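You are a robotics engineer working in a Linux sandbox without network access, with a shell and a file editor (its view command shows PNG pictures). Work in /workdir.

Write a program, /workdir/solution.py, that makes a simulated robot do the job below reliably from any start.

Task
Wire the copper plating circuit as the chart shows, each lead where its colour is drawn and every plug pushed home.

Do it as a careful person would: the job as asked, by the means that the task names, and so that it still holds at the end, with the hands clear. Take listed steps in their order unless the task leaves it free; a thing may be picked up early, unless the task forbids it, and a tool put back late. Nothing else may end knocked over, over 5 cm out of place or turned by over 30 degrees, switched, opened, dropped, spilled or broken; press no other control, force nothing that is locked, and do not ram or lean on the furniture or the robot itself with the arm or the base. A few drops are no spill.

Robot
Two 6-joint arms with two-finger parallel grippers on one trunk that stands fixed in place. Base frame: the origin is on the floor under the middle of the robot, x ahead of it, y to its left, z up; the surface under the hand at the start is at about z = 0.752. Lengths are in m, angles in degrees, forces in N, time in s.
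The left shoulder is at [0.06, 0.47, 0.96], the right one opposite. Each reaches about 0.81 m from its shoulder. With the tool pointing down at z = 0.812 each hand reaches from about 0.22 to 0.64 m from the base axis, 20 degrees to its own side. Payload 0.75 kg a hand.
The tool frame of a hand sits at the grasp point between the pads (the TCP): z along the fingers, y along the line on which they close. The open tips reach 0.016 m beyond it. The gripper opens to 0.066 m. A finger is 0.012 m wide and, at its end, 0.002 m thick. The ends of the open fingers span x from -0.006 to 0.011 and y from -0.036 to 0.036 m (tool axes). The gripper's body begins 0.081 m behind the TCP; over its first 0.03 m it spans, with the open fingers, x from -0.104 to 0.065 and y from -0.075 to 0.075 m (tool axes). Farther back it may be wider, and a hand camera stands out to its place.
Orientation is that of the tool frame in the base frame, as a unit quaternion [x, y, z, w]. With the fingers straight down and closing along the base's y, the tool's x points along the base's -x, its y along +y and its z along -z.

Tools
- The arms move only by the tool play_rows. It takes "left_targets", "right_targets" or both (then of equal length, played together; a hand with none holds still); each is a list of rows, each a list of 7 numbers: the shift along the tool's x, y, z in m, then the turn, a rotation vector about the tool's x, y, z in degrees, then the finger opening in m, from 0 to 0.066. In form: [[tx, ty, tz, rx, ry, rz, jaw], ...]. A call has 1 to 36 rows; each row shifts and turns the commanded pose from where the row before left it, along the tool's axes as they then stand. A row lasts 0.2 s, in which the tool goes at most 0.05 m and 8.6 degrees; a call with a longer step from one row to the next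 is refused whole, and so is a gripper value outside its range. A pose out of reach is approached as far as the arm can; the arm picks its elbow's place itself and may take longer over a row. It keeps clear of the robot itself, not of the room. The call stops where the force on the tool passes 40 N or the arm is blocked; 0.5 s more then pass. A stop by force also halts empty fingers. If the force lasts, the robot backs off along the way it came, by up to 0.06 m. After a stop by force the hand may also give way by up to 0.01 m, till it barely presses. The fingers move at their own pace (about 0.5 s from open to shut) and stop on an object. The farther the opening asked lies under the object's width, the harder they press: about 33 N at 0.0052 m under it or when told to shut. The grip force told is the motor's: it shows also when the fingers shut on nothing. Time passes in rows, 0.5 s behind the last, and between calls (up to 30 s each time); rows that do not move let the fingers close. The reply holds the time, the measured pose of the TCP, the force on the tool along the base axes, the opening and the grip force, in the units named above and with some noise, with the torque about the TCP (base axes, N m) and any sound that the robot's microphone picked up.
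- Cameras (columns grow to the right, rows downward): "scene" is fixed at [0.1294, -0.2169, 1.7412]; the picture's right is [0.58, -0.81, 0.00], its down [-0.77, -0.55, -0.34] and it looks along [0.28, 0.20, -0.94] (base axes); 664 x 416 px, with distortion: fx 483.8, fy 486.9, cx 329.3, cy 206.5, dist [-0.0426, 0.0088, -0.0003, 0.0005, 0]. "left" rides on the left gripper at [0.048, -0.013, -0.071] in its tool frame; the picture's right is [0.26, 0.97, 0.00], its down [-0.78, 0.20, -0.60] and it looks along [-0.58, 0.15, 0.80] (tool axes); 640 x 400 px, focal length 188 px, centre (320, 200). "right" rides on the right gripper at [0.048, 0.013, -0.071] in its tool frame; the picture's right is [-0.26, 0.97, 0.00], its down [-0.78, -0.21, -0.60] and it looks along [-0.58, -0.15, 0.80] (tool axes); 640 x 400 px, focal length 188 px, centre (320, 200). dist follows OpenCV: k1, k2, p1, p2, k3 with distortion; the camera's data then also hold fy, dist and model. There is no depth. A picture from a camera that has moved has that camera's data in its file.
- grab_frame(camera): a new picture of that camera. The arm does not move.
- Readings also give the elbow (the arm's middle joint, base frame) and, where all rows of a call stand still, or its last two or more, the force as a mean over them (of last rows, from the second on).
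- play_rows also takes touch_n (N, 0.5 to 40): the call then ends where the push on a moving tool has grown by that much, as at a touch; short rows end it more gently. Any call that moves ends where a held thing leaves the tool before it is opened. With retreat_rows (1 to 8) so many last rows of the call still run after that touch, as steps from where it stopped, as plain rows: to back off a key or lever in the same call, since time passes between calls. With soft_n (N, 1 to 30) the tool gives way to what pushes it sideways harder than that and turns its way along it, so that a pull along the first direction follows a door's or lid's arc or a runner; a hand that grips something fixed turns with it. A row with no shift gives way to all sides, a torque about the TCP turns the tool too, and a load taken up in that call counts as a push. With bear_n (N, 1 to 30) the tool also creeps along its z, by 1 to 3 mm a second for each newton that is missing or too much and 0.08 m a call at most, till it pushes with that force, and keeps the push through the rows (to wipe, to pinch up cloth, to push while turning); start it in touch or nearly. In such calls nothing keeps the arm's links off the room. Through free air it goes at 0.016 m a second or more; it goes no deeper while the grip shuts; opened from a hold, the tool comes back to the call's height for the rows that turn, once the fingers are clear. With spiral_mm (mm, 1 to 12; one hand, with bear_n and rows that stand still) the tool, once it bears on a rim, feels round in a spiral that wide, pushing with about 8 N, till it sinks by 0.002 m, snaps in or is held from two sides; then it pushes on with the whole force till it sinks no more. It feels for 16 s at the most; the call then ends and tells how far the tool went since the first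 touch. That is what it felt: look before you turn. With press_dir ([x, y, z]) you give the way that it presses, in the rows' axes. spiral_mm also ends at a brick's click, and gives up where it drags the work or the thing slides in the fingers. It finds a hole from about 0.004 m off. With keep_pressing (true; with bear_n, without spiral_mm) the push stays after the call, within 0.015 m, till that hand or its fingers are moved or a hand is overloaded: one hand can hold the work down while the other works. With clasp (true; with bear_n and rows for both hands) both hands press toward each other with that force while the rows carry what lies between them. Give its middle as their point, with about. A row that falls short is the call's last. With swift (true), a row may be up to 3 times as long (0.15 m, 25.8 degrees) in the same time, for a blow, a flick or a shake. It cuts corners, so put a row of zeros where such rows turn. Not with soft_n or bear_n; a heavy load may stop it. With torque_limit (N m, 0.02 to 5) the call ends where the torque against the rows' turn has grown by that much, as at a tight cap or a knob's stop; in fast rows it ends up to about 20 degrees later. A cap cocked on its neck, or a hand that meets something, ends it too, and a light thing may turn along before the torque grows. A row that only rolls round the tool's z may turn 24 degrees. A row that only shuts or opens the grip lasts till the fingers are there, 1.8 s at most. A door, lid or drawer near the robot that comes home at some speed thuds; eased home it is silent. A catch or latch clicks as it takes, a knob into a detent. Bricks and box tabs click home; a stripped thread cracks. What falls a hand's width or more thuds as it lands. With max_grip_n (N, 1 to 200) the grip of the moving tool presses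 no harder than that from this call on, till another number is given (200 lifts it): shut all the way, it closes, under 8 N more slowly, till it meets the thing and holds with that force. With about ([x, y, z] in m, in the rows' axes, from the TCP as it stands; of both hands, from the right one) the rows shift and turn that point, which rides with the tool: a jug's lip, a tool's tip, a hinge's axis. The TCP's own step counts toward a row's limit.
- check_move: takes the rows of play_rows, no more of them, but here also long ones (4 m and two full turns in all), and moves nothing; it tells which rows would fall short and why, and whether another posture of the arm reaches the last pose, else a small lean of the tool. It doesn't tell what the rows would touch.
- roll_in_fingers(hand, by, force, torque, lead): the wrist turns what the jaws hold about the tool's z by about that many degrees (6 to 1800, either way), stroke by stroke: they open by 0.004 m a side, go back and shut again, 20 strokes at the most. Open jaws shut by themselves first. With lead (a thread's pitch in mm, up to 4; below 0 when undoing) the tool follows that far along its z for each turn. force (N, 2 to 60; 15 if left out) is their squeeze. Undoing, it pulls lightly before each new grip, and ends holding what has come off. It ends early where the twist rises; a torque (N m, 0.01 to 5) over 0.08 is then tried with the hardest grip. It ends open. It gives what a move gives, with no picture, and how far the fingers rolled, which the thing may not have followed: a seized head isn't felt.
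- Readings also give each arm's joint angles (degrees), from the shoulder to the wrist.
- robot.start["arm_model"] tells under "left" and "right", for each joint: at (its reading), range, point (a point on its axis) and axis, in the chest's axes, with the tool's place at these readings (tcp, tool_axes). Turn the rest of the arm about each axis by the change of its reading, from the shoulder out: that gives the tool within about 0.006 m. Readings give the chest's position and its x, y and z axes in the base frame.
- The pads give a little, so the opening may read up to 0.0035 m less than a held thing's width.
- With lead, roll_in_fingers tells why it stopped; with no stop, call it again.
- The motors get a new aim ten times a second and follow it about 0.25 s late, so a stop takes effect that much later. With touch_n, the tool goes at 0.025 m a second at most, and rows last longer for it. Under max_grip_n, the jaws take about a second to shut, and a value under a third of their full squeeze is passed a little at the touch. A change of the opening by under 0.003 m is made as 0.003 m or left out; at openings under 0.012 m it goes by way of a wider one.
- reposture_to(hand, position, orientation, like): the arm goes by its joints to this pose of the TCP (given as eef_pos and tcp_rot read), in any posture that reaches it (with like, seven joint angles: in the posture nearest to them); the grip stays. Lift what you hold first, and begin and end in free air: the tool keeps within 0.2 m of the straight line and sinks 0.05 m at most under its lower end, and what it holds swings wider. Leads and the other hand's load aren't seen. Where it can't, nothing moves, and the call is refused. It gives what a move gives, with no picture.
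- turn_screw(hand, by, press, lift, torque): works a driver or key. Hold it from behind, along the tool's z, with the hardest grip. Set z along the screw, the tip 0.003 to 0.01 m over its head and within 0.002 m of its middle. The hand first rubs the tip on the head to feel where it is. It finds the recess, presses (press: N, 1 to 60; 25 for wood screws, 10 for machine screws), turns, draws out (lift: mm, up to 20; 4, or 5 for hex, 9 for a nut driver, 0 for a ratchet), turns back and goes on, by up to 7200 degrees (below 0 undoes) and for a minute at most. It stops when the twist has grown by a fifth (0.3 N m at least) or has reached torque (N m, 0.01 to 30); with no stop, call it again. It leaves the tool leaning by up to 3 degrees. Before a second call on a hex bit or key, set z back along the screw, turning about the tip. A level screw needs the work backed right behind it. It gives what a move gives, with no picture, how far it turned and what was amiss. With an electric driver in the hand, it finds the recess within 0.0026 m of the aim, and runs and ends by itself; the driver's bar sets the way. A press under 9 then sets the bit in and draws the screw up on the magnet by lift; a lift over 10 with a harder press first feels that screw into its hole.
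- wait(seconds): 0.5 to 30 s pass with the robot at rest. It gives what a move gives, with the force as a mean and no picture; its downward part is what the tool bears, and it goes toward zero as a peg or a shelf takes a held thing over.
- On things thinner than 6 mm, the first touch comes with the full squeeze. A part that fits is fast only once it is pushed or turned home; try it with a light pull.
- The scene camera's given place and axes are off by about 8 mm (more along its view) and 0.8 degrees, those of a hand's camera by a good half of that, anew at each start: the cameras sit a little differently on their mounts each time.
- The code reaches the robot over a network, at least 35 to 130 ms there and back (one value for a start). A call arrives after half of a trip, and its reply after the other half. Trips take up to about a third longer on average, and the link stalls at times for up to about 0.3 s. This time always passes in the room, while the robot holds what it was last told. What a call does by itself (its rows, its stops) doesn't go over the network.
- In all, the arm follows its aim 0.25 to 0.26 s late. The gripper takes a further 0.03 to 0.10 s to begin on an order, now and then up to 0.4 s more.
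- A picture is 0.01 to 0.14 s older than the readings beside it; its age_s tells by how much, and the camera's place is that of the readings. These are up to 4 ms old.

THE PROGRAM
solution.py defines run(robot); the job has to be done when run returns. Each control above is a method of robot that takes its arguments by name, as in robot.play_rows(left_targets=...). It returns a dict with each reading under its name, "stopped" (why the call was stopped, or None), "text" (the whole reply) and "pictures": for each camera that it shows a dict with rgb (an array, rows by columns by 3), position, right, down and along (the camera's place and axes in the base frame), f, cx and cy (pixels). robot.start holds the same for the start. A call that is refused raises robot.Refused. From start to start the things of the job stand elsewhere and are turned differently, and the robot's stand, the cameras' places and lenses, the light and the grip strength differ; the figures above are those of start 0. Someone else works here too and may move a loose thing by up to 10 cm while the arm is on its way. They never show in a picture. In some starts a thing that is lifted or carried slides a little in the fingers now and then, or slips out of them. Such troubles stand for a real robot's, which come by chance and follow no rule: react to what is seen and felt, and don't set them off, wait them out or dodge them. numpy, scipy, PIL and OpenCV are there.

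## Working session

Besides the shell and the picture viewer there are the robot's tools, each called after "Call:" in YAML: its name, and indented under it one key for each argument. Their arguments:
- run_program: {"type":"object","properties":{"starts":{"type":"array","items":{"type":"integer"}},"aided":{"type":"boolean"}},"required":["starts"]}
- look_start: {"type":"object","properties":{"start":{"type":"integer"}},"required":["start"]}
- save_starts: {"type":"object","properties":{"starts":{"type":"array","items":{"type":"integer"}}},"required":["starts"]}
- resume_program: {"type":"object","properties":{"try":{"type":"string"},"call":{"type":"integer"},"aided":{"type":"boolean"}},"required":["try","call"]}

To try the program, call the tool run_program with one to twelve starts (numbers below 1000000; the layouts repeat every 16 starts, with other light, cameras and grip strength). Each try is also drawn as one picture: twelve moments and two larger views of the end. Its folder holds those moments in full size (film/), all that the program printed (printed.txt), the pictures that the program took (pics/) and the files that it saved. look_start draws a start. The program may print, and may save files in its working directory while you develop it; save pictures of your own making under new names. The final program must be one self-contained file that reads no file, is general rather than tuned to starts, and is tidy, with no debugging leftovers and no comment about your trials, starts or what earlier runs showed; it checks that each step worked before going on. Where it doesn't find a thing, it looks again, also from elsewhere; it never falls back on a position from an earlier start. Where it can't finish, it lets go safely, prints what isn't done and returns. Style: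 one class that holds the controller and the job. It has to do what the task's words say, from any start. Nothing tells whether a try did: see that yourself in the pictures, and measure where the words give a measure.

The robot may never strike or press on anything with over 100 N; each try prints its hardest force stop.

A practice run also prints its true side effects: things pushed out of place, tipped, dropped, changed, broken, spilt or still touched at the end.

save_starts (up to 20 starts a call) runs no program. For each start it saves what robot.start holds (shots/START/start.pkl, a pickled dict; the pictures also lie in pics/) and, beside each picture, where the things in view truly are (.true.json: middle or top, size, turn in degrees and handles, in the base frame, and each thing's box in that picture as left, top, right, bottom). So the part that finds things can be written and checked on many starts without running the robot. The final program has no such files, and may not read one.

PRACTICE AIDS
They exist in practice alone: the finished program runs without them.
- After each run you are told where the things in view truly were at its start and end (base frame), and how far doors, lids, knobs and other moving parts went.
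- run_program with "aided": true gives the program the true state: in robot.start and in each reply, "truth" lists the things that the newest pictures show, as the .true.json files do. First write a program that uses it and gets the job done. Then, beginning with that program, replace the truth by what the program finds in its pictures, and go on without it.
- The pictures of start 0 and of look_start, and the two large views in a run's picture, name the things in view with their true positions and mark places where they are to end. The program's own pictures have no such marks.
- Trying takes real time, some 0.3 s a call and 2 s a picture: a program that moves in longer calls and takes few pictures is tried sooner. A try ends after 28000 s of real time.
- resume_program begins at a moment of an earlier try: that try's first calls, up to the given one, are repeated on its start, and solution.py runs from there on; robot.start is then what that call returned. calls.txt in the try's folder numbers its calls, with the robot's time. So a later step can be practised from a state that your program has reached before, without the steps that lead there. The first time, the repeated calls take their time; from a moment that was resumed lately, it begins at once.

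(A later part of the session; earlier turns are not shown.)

View /workdir/view/scenes0.png

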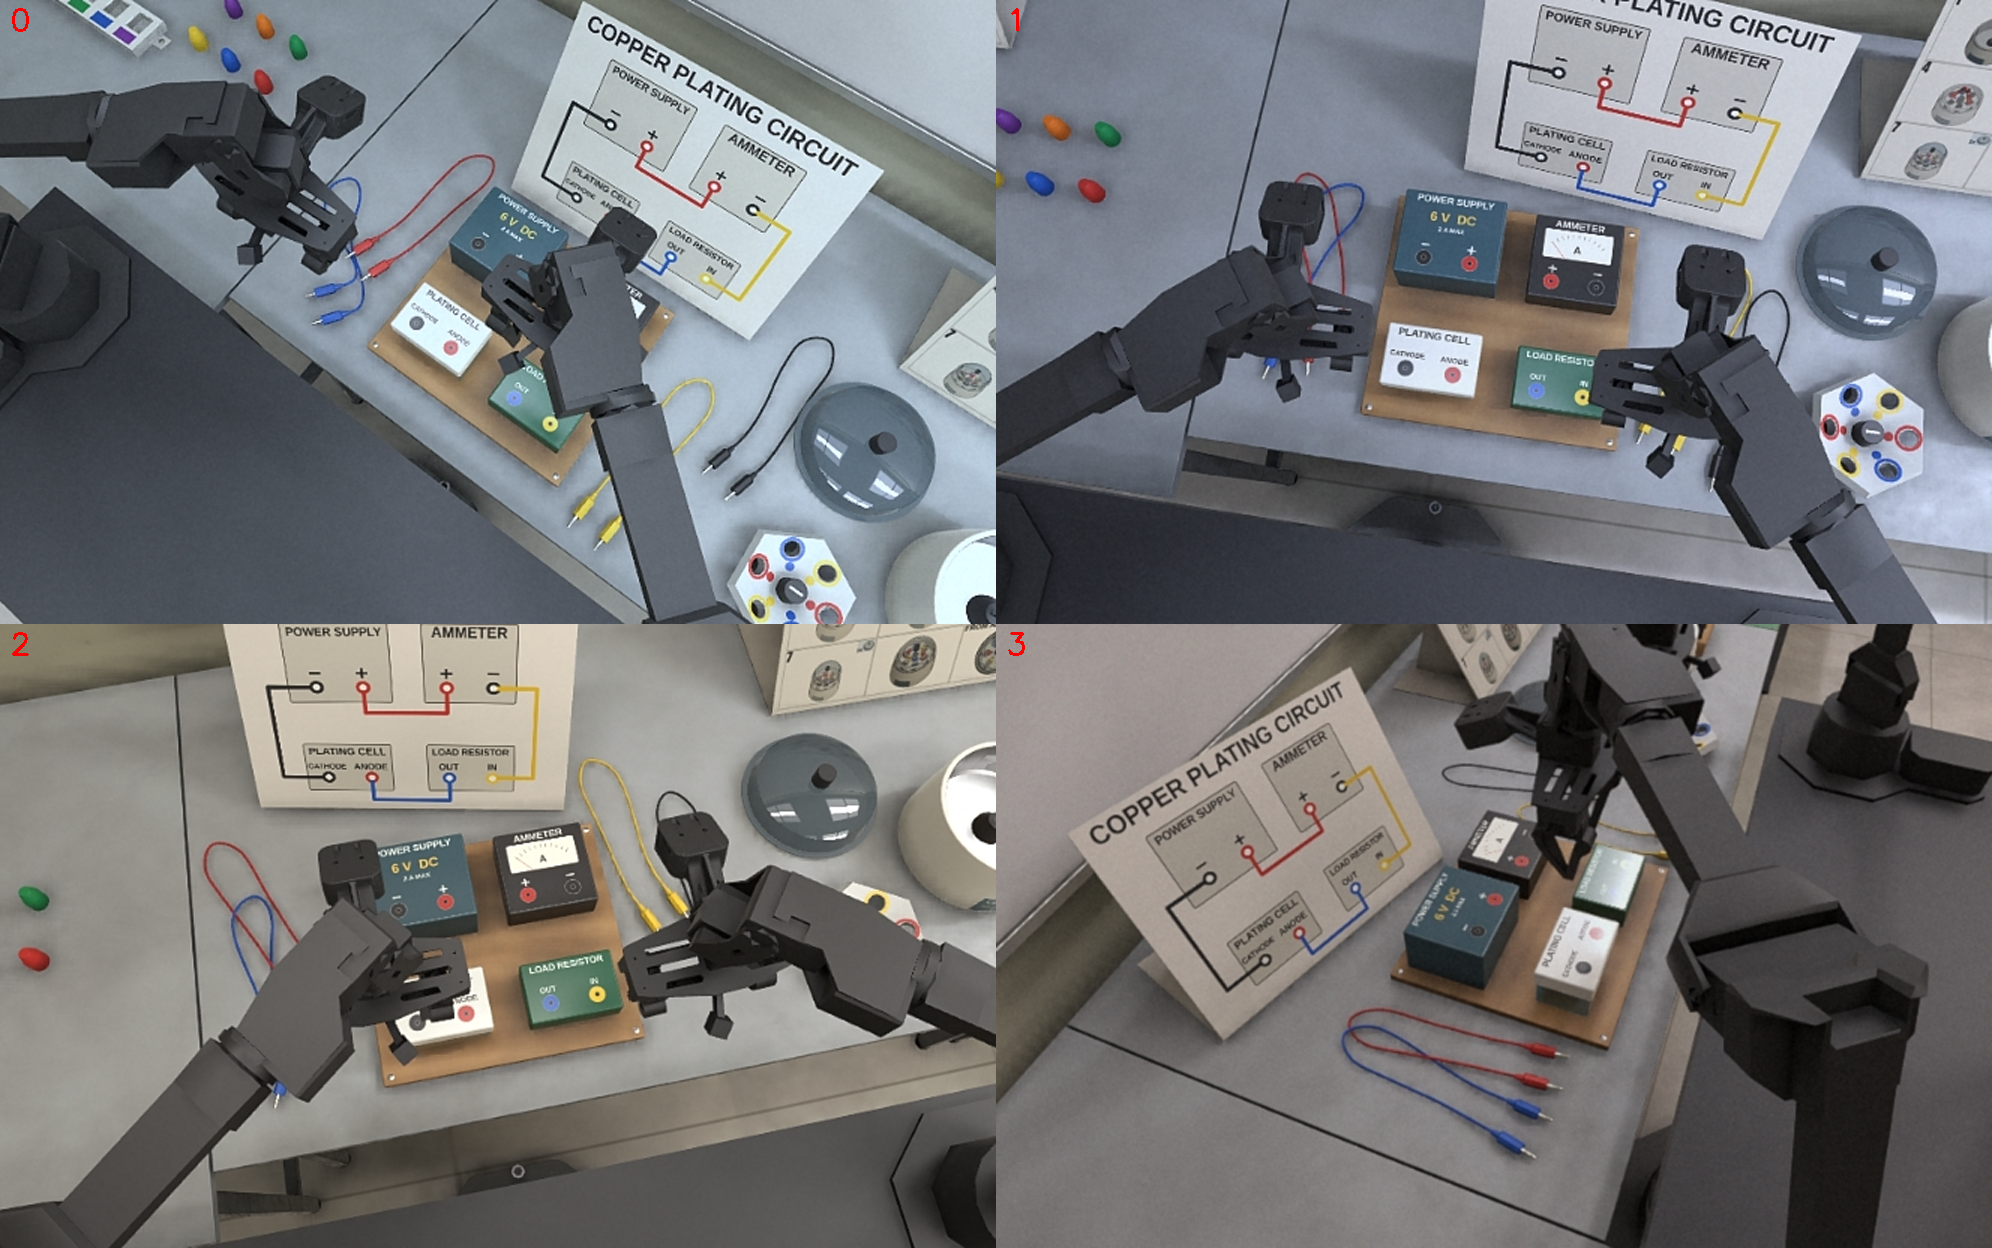

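View /workdir/view/scenes1.png

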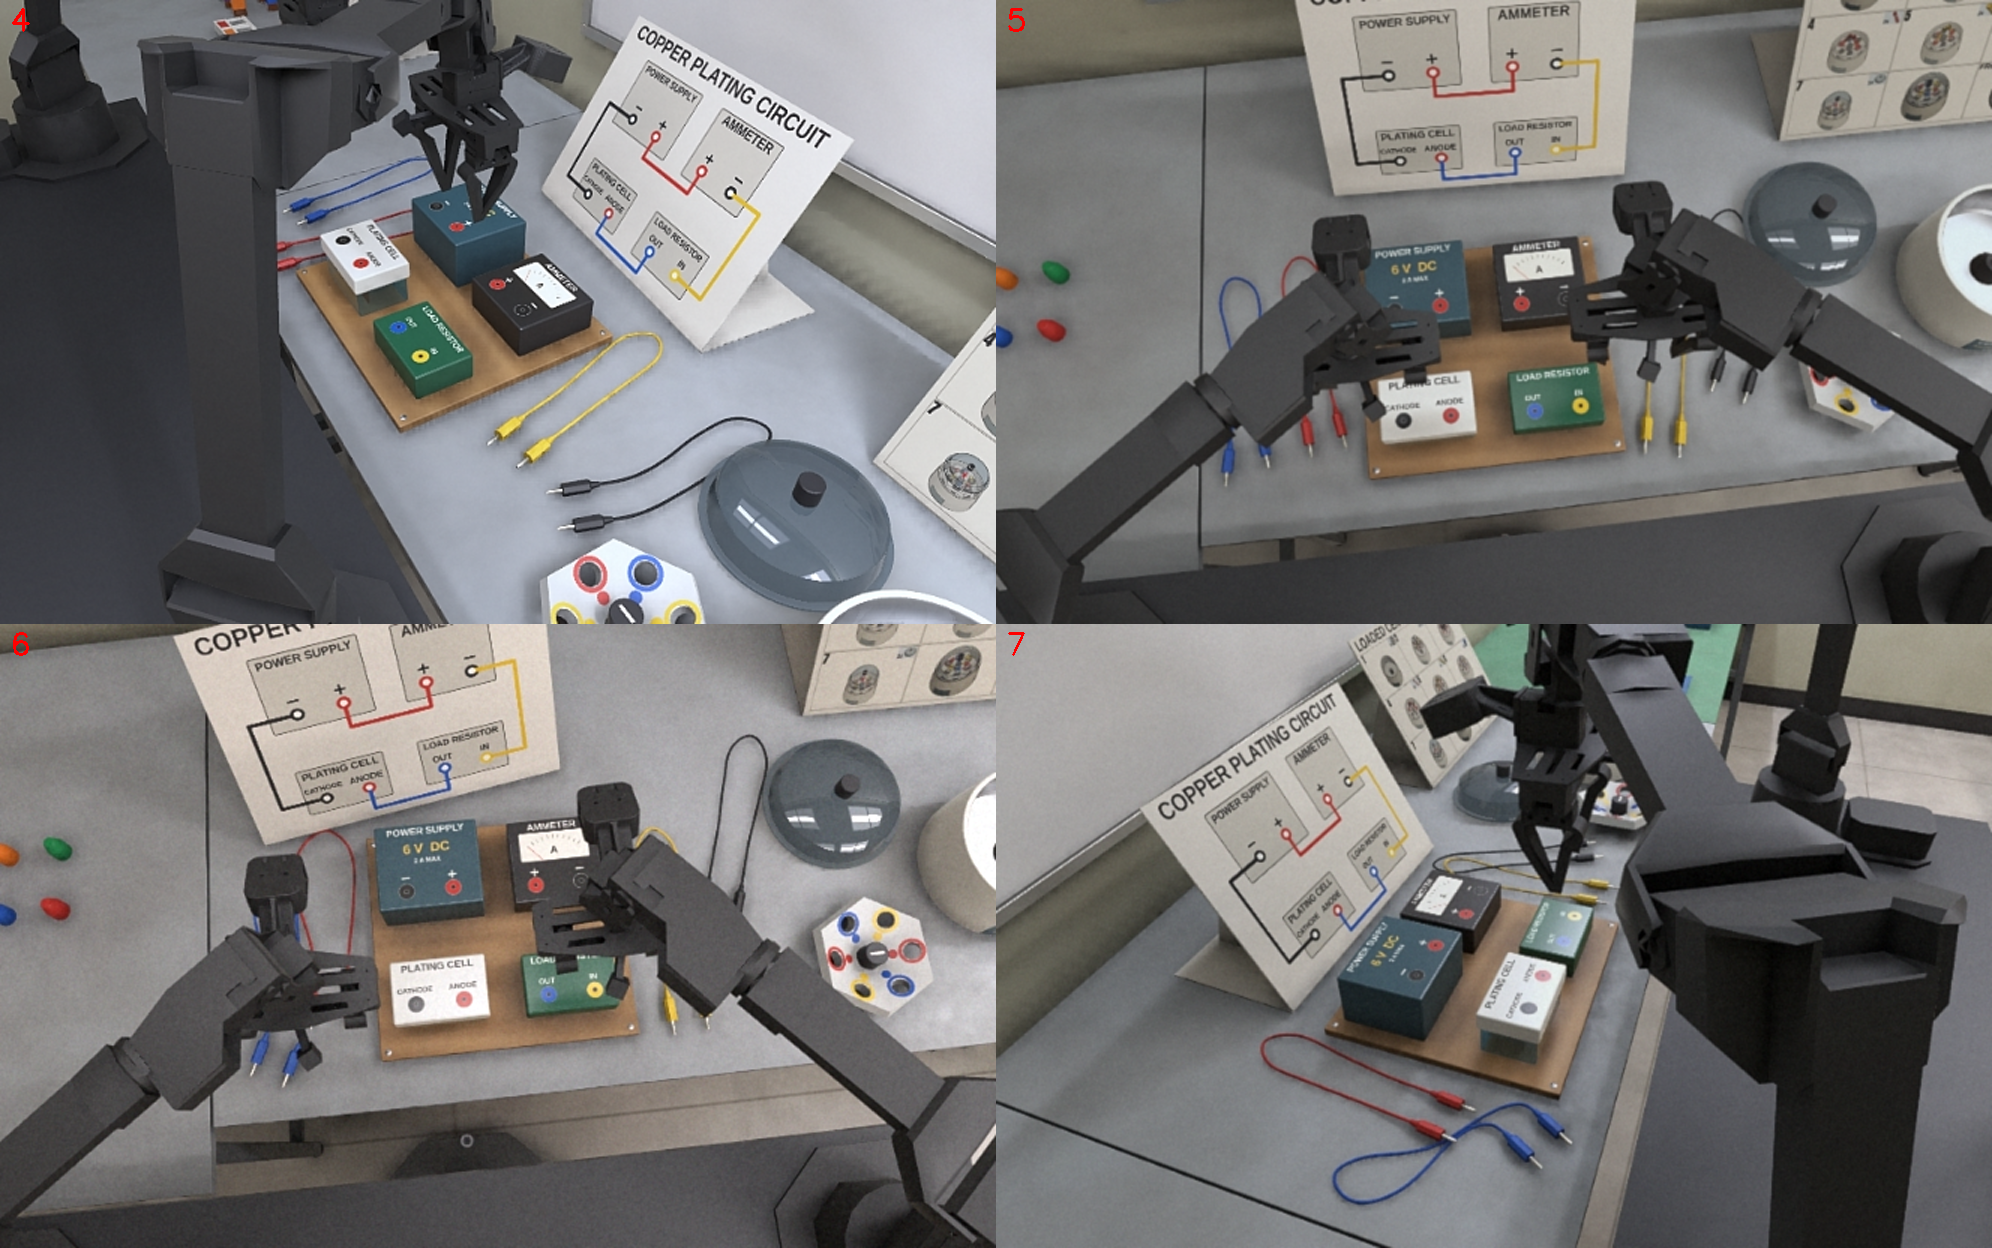

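View /workdir/view/scenes2.png

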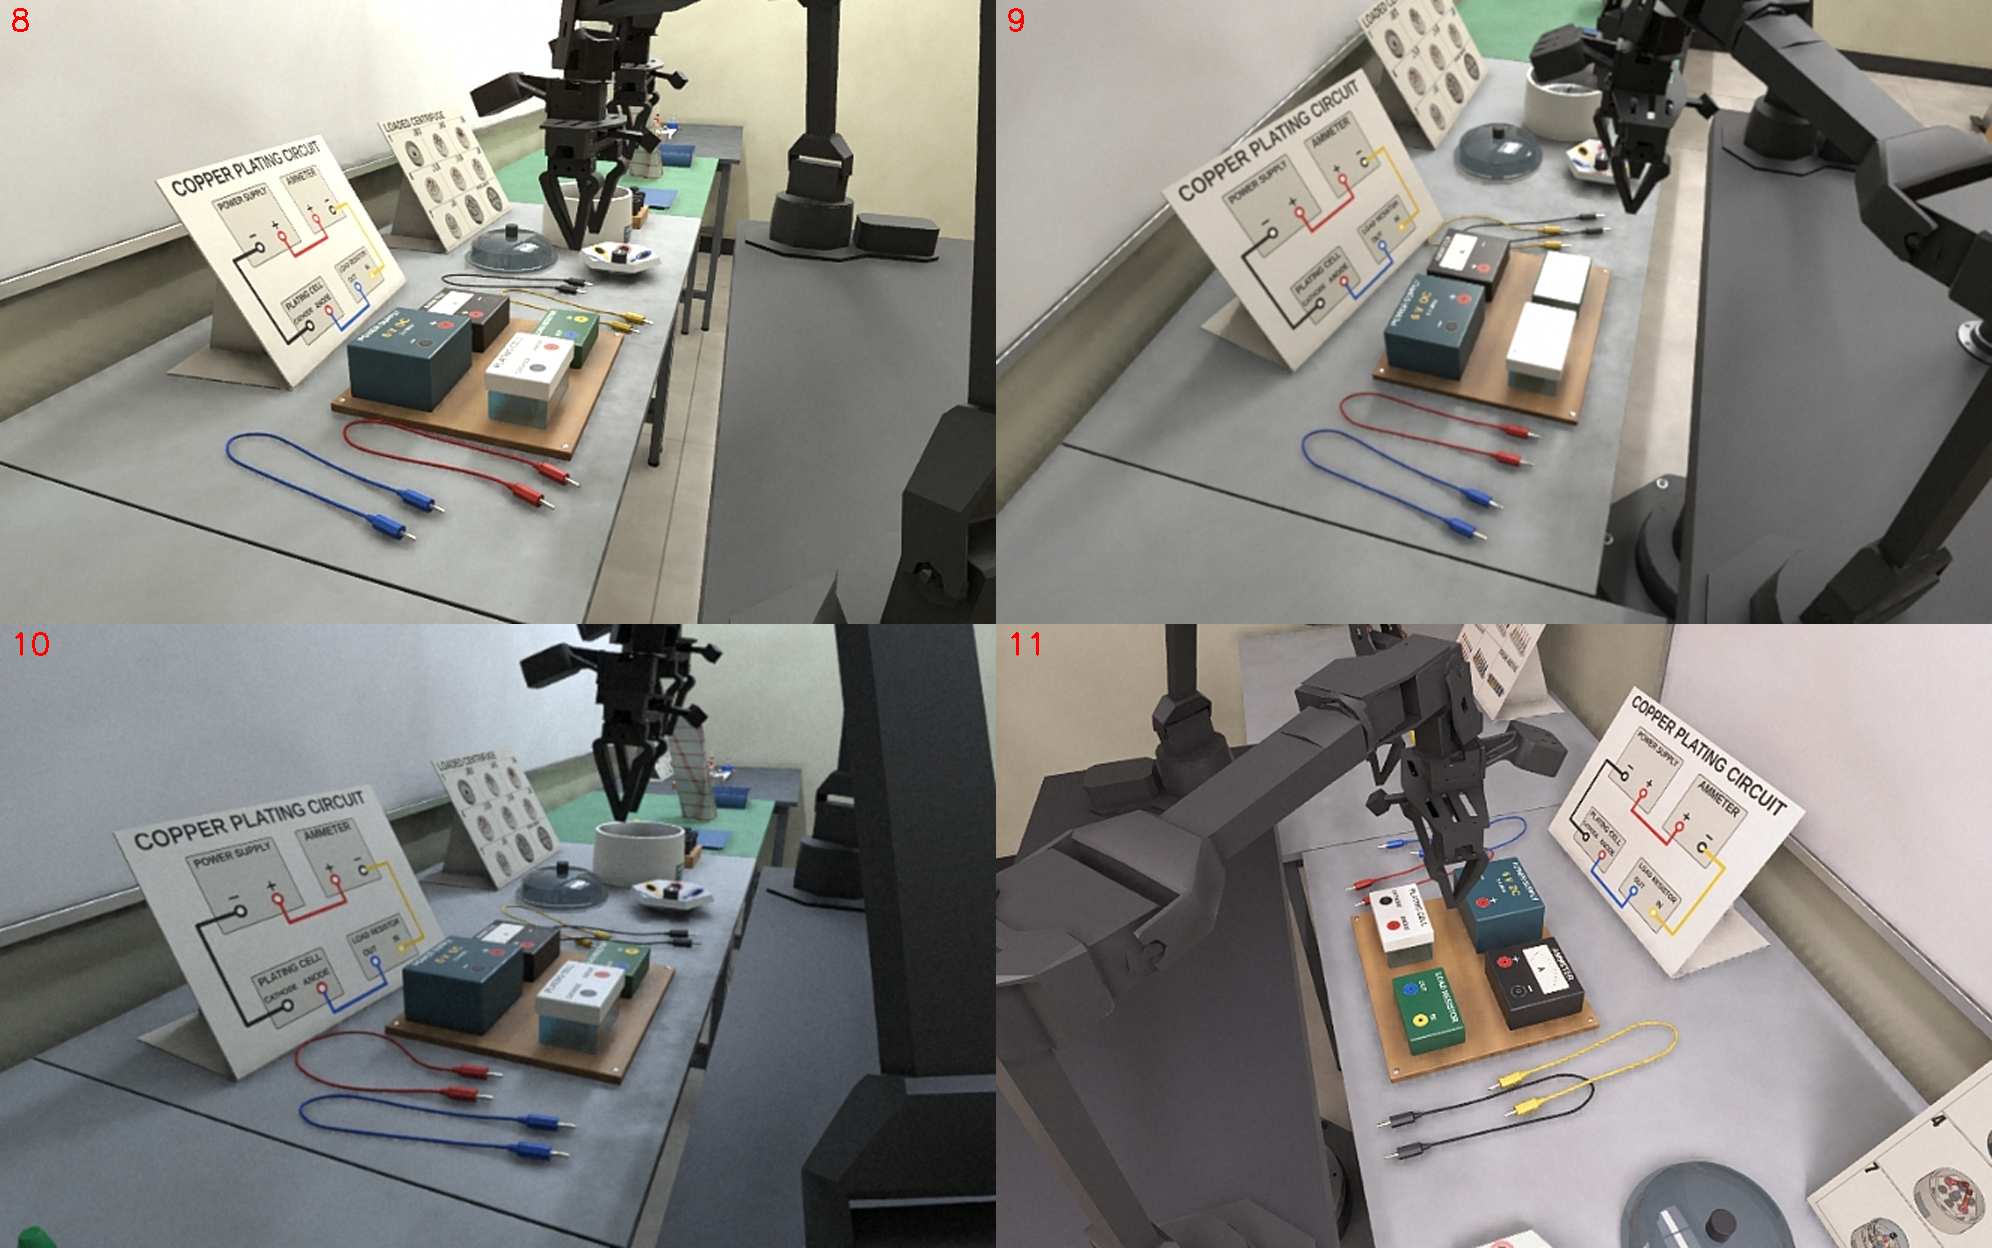

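View /workdir/view/scenes3.png

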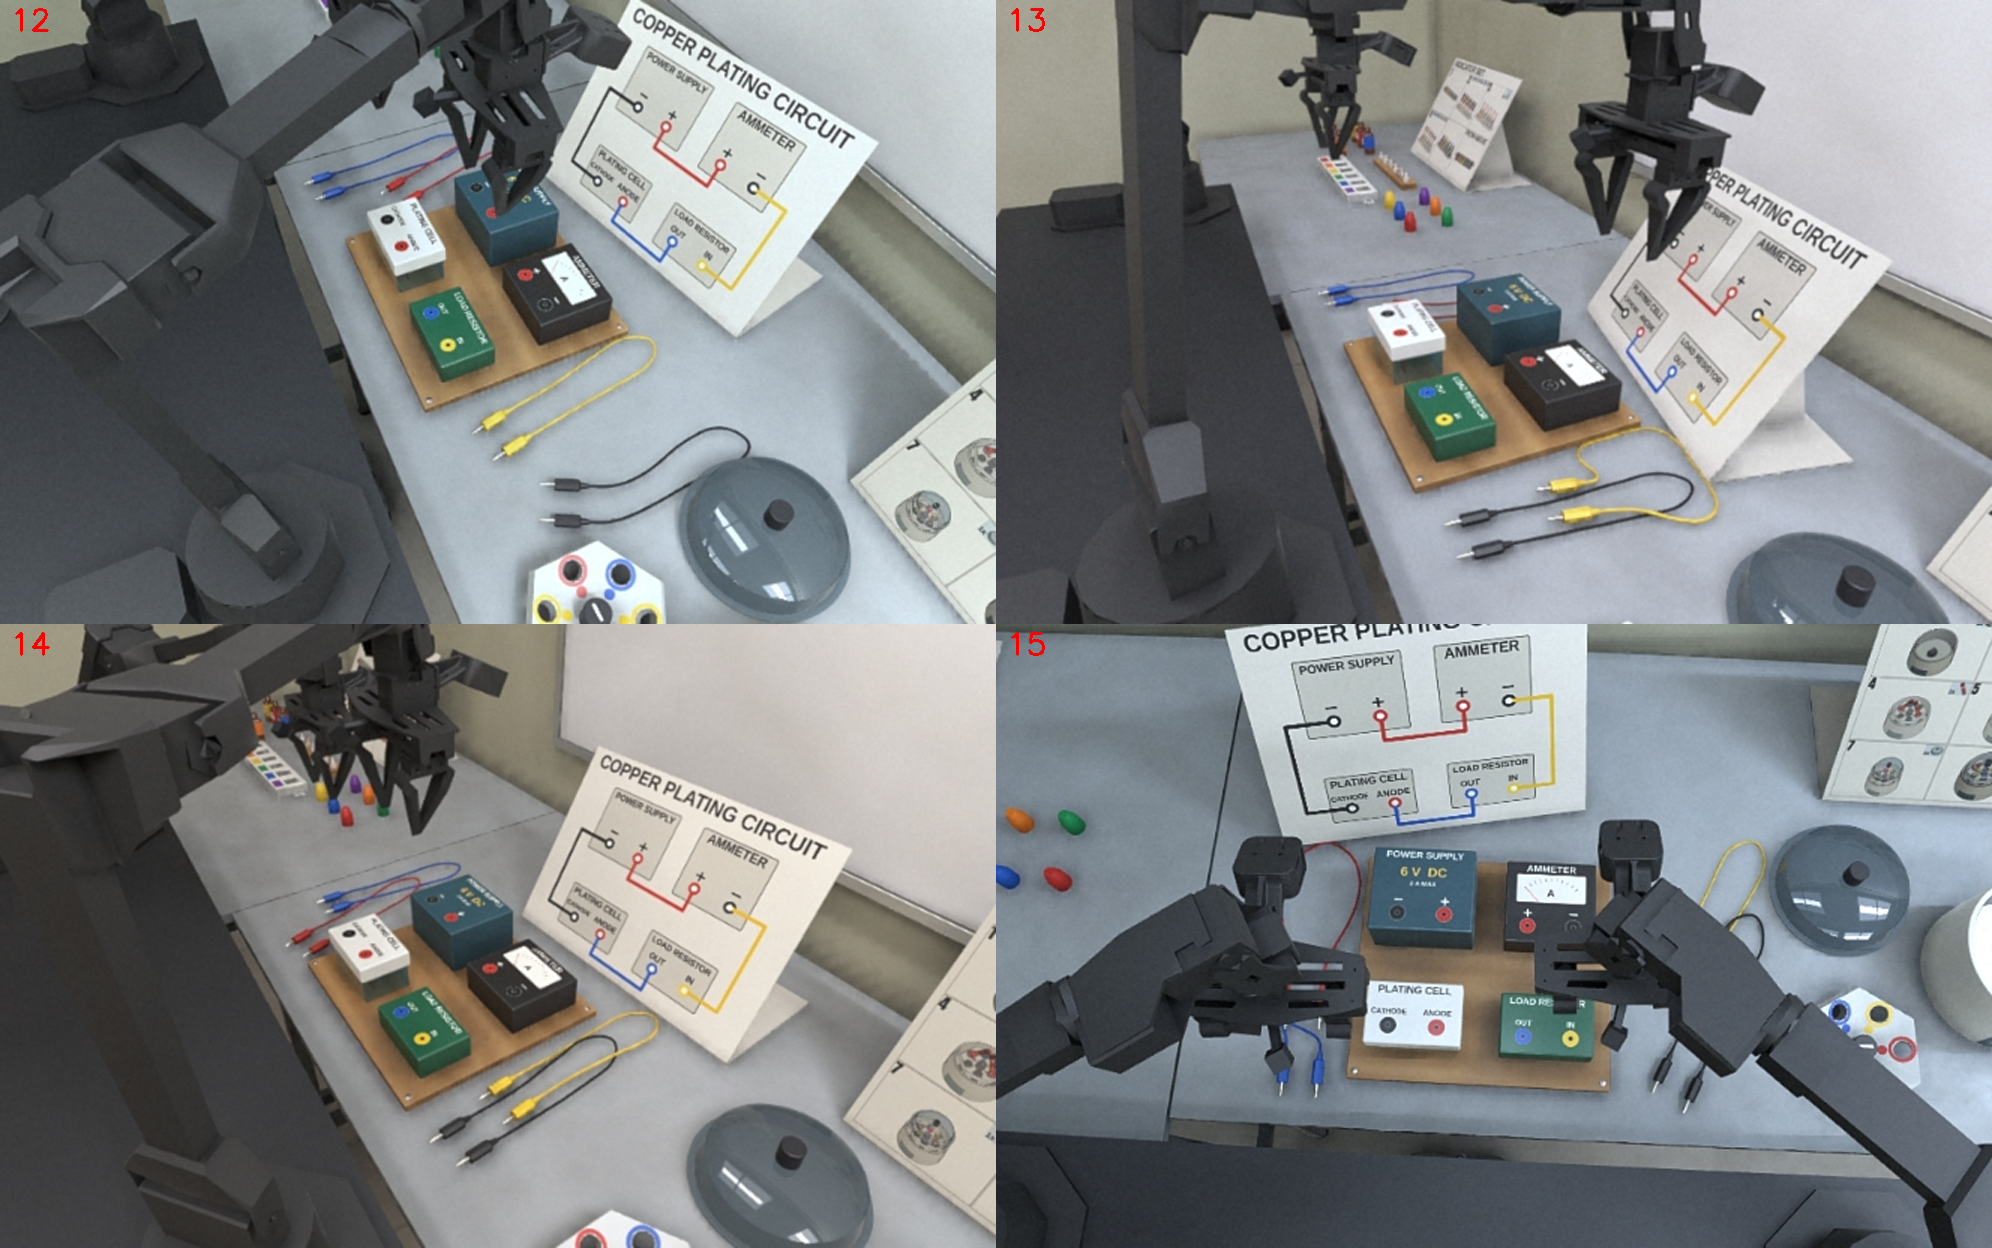

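```bash
cd /workdir; python3 -c "
import json,pickle
for s in range(16):
    seen={}
    for c in ['scene','left','right']:
        for t in json.load(open(f'shots/{s}/pics/000_{c}.true.json'))['things']:
            seen[(t['name'],tuple(t['centre']))]=t
    d=pickle.load(open(f'shots/{s}/start.pkl','rb'))
    print(s,d['left_eef_pos'],d['right_eef_pos'],d['chest position'],d['pictures']['scene']['position'],d['pictures']['scene']['f'],d['pictures']['left']['f'], d['pictures']['left'].get('dist'))
    print('   ',' | '.join(f\"{k[0].split()[0]} {k[1]} {t.get('yaw')}\" for k,t in seen.items() if 'lead' not in k[0]))
"
```

```text
0 [0.264, 0.1218, 1.0923] [0.3288, -0.1321, 1.0494] [0.0002, 0.0, 0.96] [ 0.1294 -0.2169  1.7412] 483.8 188.2 None
    red (0.385, 0.221, 0.747) -108.0 | red (0.371, 0.179, 0.747) -108.0 | yellow (0.265, -0.257, 0.747) -96.0 | yellow (0.261, -0.3, 0.747) -96.0 | blue (0.298, 0.222, 0.747) -126.0 | blue (0.272, 0.187, 0.747) -126.0 | black (0.427, -0.37, 0.747) -106.0 | black (0.415, -0.412, 0.747) -106.0 | wiring (0.696, -0.11, 0.873) -90.0
1 [0.3453, 0.0806, 1.0361] [0.3314, -0.2556, 1.0674] [0.0, -0.0001, 0.96] [ 0.223  -0.112   1.7761] 530.0 188.2 None
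    red (0.388, 0.147, 0.747) -83.0 | red (0.406, 0.106, 0.747) -80.0 | yellow (0.36, -0.3, 0.747) -111.0 | yellow (0.345, -0.341, 0.747) -111.0 | blue (0.415, 0.241, 0.747) -102.0 | blue (0.375, 0.193, 0.747) -103.0 | black (0.316, -0.392, 0.747) -99.0 | black (0.309, -0.436, 0.747) -99.0 | centrifuge (0.385, -0.575, 0.761) -90.0
2 [0.3321, 0.1237, 1.0373] [0.3199, -0.1522, 1.0322] [0.0001, -0.0001, 0.9602] [0.1605 0.0696 1.7323] 530.0 188.2 None
    red (0.452, 0.263, 0.747) -64.0 | red (0.471, 0.223, 0.747) -65.0 | yellow (0.466, -0.211, 0.747) -68.0 | yellow (0.482, -0.252, 0.747) -68.0 | blue (0.365, 0.33, 0.747) -115.0 | blue (0.346, 0.29, 0.747) -115.0 | black (0.397, -0.274, 0.747) -87.0 | black (0.399, -0.318, 0.747) -87.0 | centrifuge (0.385, -0.475, 0.761) -90.0
3 [0.3438, 0.085, 1.0382] [0.3287, -0.1313, 1.0399] [-0.0001, -0.0, 0.96] [0.2292 0.5964 1.5221] 482.5 188.2 None
    red (0.335, 0.19, 0.747) -86.0 | red (0.34, 0.146, 0.747) -85.0 | yellow (0.273, -0.245, 0.747) -80.0 | yellow (0.281, -0.288, 0.747) -80.0 | blue (0.336, 0.273, 0.747) -101.0 | blue (0.333, 0.228, 0.747) -95.0 | black (0.433, -0.335, 0.747) -80.0 | black (0.441, -0.378, 0.747) -80.0
4 [0.3375, 0.1076, 0.9924] [0.3828, -0.1685, 0.9929] [0.0001, 0.0, 0.96] [ 0.071  -0.7302  1.3813] 507.9 188.2 None
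    red (0.261, 0.187, 0.747) -92.0 | red (0.26, 0.143, 0.747) -92.0 | yellow (0.372, -0.273, 0.747) -76.0 | yellow (0.383, -0.316, 0.747) -76.0 | blue (0.334, 0.279, 0.747) -78.0 | blue (0.342, 0.236, 0.747) -78.0 | black (0.39, -0.375, 0.747) -110.0 | black (0.375, -0.417, 0.747) -110.0 | wiring (0.767, -0.088, 0.873) -96.0 | centrifuge (0.335, -0.525, 0.761) -90.0
5 [0.3318, 0.124, 1.0215] [0.3271, -0.136, 1.0196] [-0.0, -0.0, 0.96] [0.1285 0.0209 1.757 ] 530.0 188.2 None
    red (0.335, 0.242, 0.747) -83.0 | red (0.341, 0.2, 0.747) -78.0 | yellow (0.292, -0.195, 0.747) -103.0 | yellow (0.282, -0.237, 0.747) -103.0 | blue (0.31, 0.347, 0.747) -97.0 | blue (0.326, 0.3, 0.747) -80.0 | black (0.359, -0.302, 0.747) -118.0 | black (0.338, -0.341, 0.747) -118.0 | centrifuge (0.335, -0.475, 0.761) -90.0
6 [0.3421, 0.093, 1.017] [0.3699, -0.1945, 1.0284] [-0.0001, -0.0002, 0.96] [ 0.2118 -0.0636  1.7631] 530.0 188.2 None
    red (0.399, 0.15, 0.747) -95.0 | red (0.395, 0.107, 0.747) -95.0 | yellow (0.343, -0.309, 0.747) -88.0 | yellow (0.345, -0.352, 0.747) -88.0 | blue (0.344, 0.222, 0.747) -114.0 | blue (0.327, 0.181, 0.747) -114.0 | black (0.491, -0.38, 0.747) -110.0 | black (0.476, -0.421, 0.747) -110.0
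7 [0.283, 0.0638, 1.0649] [0.3123, -0.1673, 1.0843] [-0.0001, -0.0, 0.96] [0.1682 0.5629 1.3794] 474.6 188.2 None
    red (0.386, 0.155, 0.747) -97.0 | red (0.381, 0.111, 0.747) -97.0 | yellow (0.325, -0.309, 0.747) -88.0 | yellow (0.317, -0.354, 0.747) -86.0 | blue (0.288, 0.145, 0.747) -120.0 | blue (0.267, 0.107, 0.747) -120.0 | black (0.357, -0.423, 0.747) -62.0 | black (0.377, -0.462, 0.747) -62.0
8 [0.326, 0.1397, 0.9931] [0.3261, -0.1369, 1.0355] [-0.0001, -0.0003, 0.9601] [0.1903 0.7503 1.16  ] 437.1 188.2 None
    red (0.341, 0.243, 0.747) -110.0 | red (0.326, 0.202, 0.747) -110.0 | yellow (0.326, -0.195, 0.747) -108.0 | yellow (0.312, -0.237, 0.747) -108.0 | blue (0.447, 0.331, 0.747) -102.0 | blue (0.438, 0.288, 0.747) -102.0 | black (0.445, -0.329, 0.747) -96.0 | black (0.44, -0.373, 0.747) -96.0 | centrifuge (0.385, -0.475, 0.761) -90.0
9 [0.3068, 0.1775, 1.1042] [0.3481, -0.0653, 1.0223] [-0.0, 0.0001, 0.9598] [0.3016 0.7393 1.4509] 425.7 188.2 None
    red (0.392, 0.294, 0.747) -91.0 | red (0.392, 0.25, 0.747) -91.0 | yellow (0.427, -0.156, 0.747) -75.0 | yellow (0.438, -0.199, 0.747) -75.0 | blue (0.422, 0.402, 0.747) -100.0 | blue (0.414, 0.359, 0.747) -100.0 | black (0.363, -0.221, 0.747) -66.0 | black (0.381, -0.261, 0.747) -66.0 | centrifuge (0.385, -0.425, 0.761) -90.0
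10 [0.2866, 0.0448, 1.0411] [0.2987, -0.19, 1.1013] [-0.0001, -0.0001, 0.9598] [0.132  0.6806 1.1385] 447.2 188.2 None
    red (0.412, 0.155, 0.747) -80.0 | red (0.42, 0.111, 0.747) -80.0 | yellow (0.428, -0.321, 0.747) -121.0 | yellow (0.406, -0.359, 0.747) -121.0 | blue (0.31, 0.211, 0.747) -80.0 | blue (0.318, 0.168, 0.747) -80.0 | black (0.276, -0.384, 0.747) -73.0 | black (0.289, -0.426, 0.747) -73.0
11 [0.3437, 0.086, 1.0302] [0.3562, -0.22, 1.0759] [0.0, -0.0003, 0.9601] [ 0.2476 -0.7007  1.4659] 427.4 188.2 None
    red (0.301, 0.195, 0.747) -78.0 | red (0.309, 0.152, 0.747) -75.0 | yellow (0.416, -0.259, 0.747) -83.0 | yellow (0.423, -0.303, 0.747) -84.0 | blue (0.38, 0.295, 0.747) -90.0 | blue (0.431, 0.25, 0.747) -108.0 | black (0.269, -0.272, 0.747) -91.0 | black (0.269, -0.316, 0.747) -91.0 | centrifuge (0.335, -0.525, 0.761) -90.0
12 [0.3523, 0.0375, 0.9908] [0.3535, -0.3302, 1.1076] [0.0, 0.0, 0.96] [ 0.152  -0.7747  1.5284] 484.5 188.2 None
    red (0.38, 0.102, 0.747) -69.0 | red (0.394, 0.06, 0.747) -68.0 | yellow (0.339, -0.362, 0.747) -79.0 | yellow (0.347, -0.405, 0.747) -79.0 | blue (0.275, 0.17, 0.747) -85.0 | blue (0.282, 0.126, 0.747) -84.0 | black (0.381, -0.475, 0.747) -118.0 | black (0.361, -0.514, 0.747) -118.0
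13 [0.2871, 0.0416, 1.0409] [0.4614, -0.3843, 1.0447] [0.0001, 0.0, 0.9599] [ 0.1072 -0.8442  1.2602] 434.8 188.2 None
    red (0.387, 0.109, 0.747) -111.0 | red (0.371, 0.068, 0.747) -111.0 | yellow (0.42, -0.37, 0.747) -102.0 | yellow (0.411, -0.413, 0.747) -102.0 | blue (0.299, 0.199, 0.747) -89.0 | blue (0.3, 0.155, 0.747) -89.0 | black (0.311, -0.375, 0.747) -95.0 | black (0.307, -0.419, 0.747) -95.0 | wiring (0.718, -0.246, 0.873) -103.0 | centrifuge (0.555, -0.625, 0.777) -90.0 | centrifuge (0.335, -0.625, 0.761) -90.0
14 [0.3526, 0.0359, 1.0196] [0.3438, -0.2387, 1.0867] [-0.0, 0.0001, 0.96] [ 0.0873 -0.7859  1.3732] 426.8 188.2 None
    red (0.284, 0.089, 0.747) -72.0 | red (0.298, 0.047, 0.747) -72.0 | yellow (0.381, -0.348, 0.747) -85.0 | yellow (0.384, -0.392, 0.747) -82.0 | blue (0.371, 0.173, 0.747) -89.0 | blue (0.371, 0.135, 0.747) -88.0 | black (0.301, -0.368, 0.747) -86.0 | black (0.31, -0.412, 0.747) -87.0
15 [0.2725, 0.0994, 1.0757] [0.3085, -0.1743, 1.0571] [0.0001, -0.0001, 0.9599] [ 0.1396 -0.0699  1.7365] 530.0 188.2 None
    red (0.357, 0.203, 0.747) -87.0 | red (0.359, 0.159, 0.747) -87.0 | yellow (0.413, -0.273, 0.747) -121.0 | yellow (0.391, -0.313, 0.747) -122.0 | blue (0.273, 0.196, 0.747) -89.0 | blue (0.273, 0.152, 0.747) -89.0 | black (0.296, -0.279, 0.747) -116.0 | black (0.275, -0.317, 0.747) -116.0
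```

```bash
cd /workdir; python3 -c "
import pickle,numpy as np,cv2
ims=[]
for s in [1,4,9]:
    d=pickle.load(open(f'shots/{s}/start.pkl','rb'))
    ims.append(np.hstack([cv2.resize(d['pictures'][c]['rgb'],(960,600),interpolation=cv2.INTER_CUBIC) for c in ['left','right']]))
cv2.imwrite(f'view/hands.png',np.vstack(ims)[:,:,::-1])
d=pickle.load(open(f'shots/8/start.pkl','rb'))
im=d['pictures']['scene']['rgb']
cv2.imwrite('view/z.png',np.vstack([cv2.resize(im[280:380,220:420],None,fx=7,fy=7,interpolation=cv2.INTER_CUBIC),cv2.resize(im[30:180,300:500],None,fx=7,fy=7,interpolation=cv2.INTER_CUBIC)])[:,:,::-1])
"
```

```text
(no output)
```

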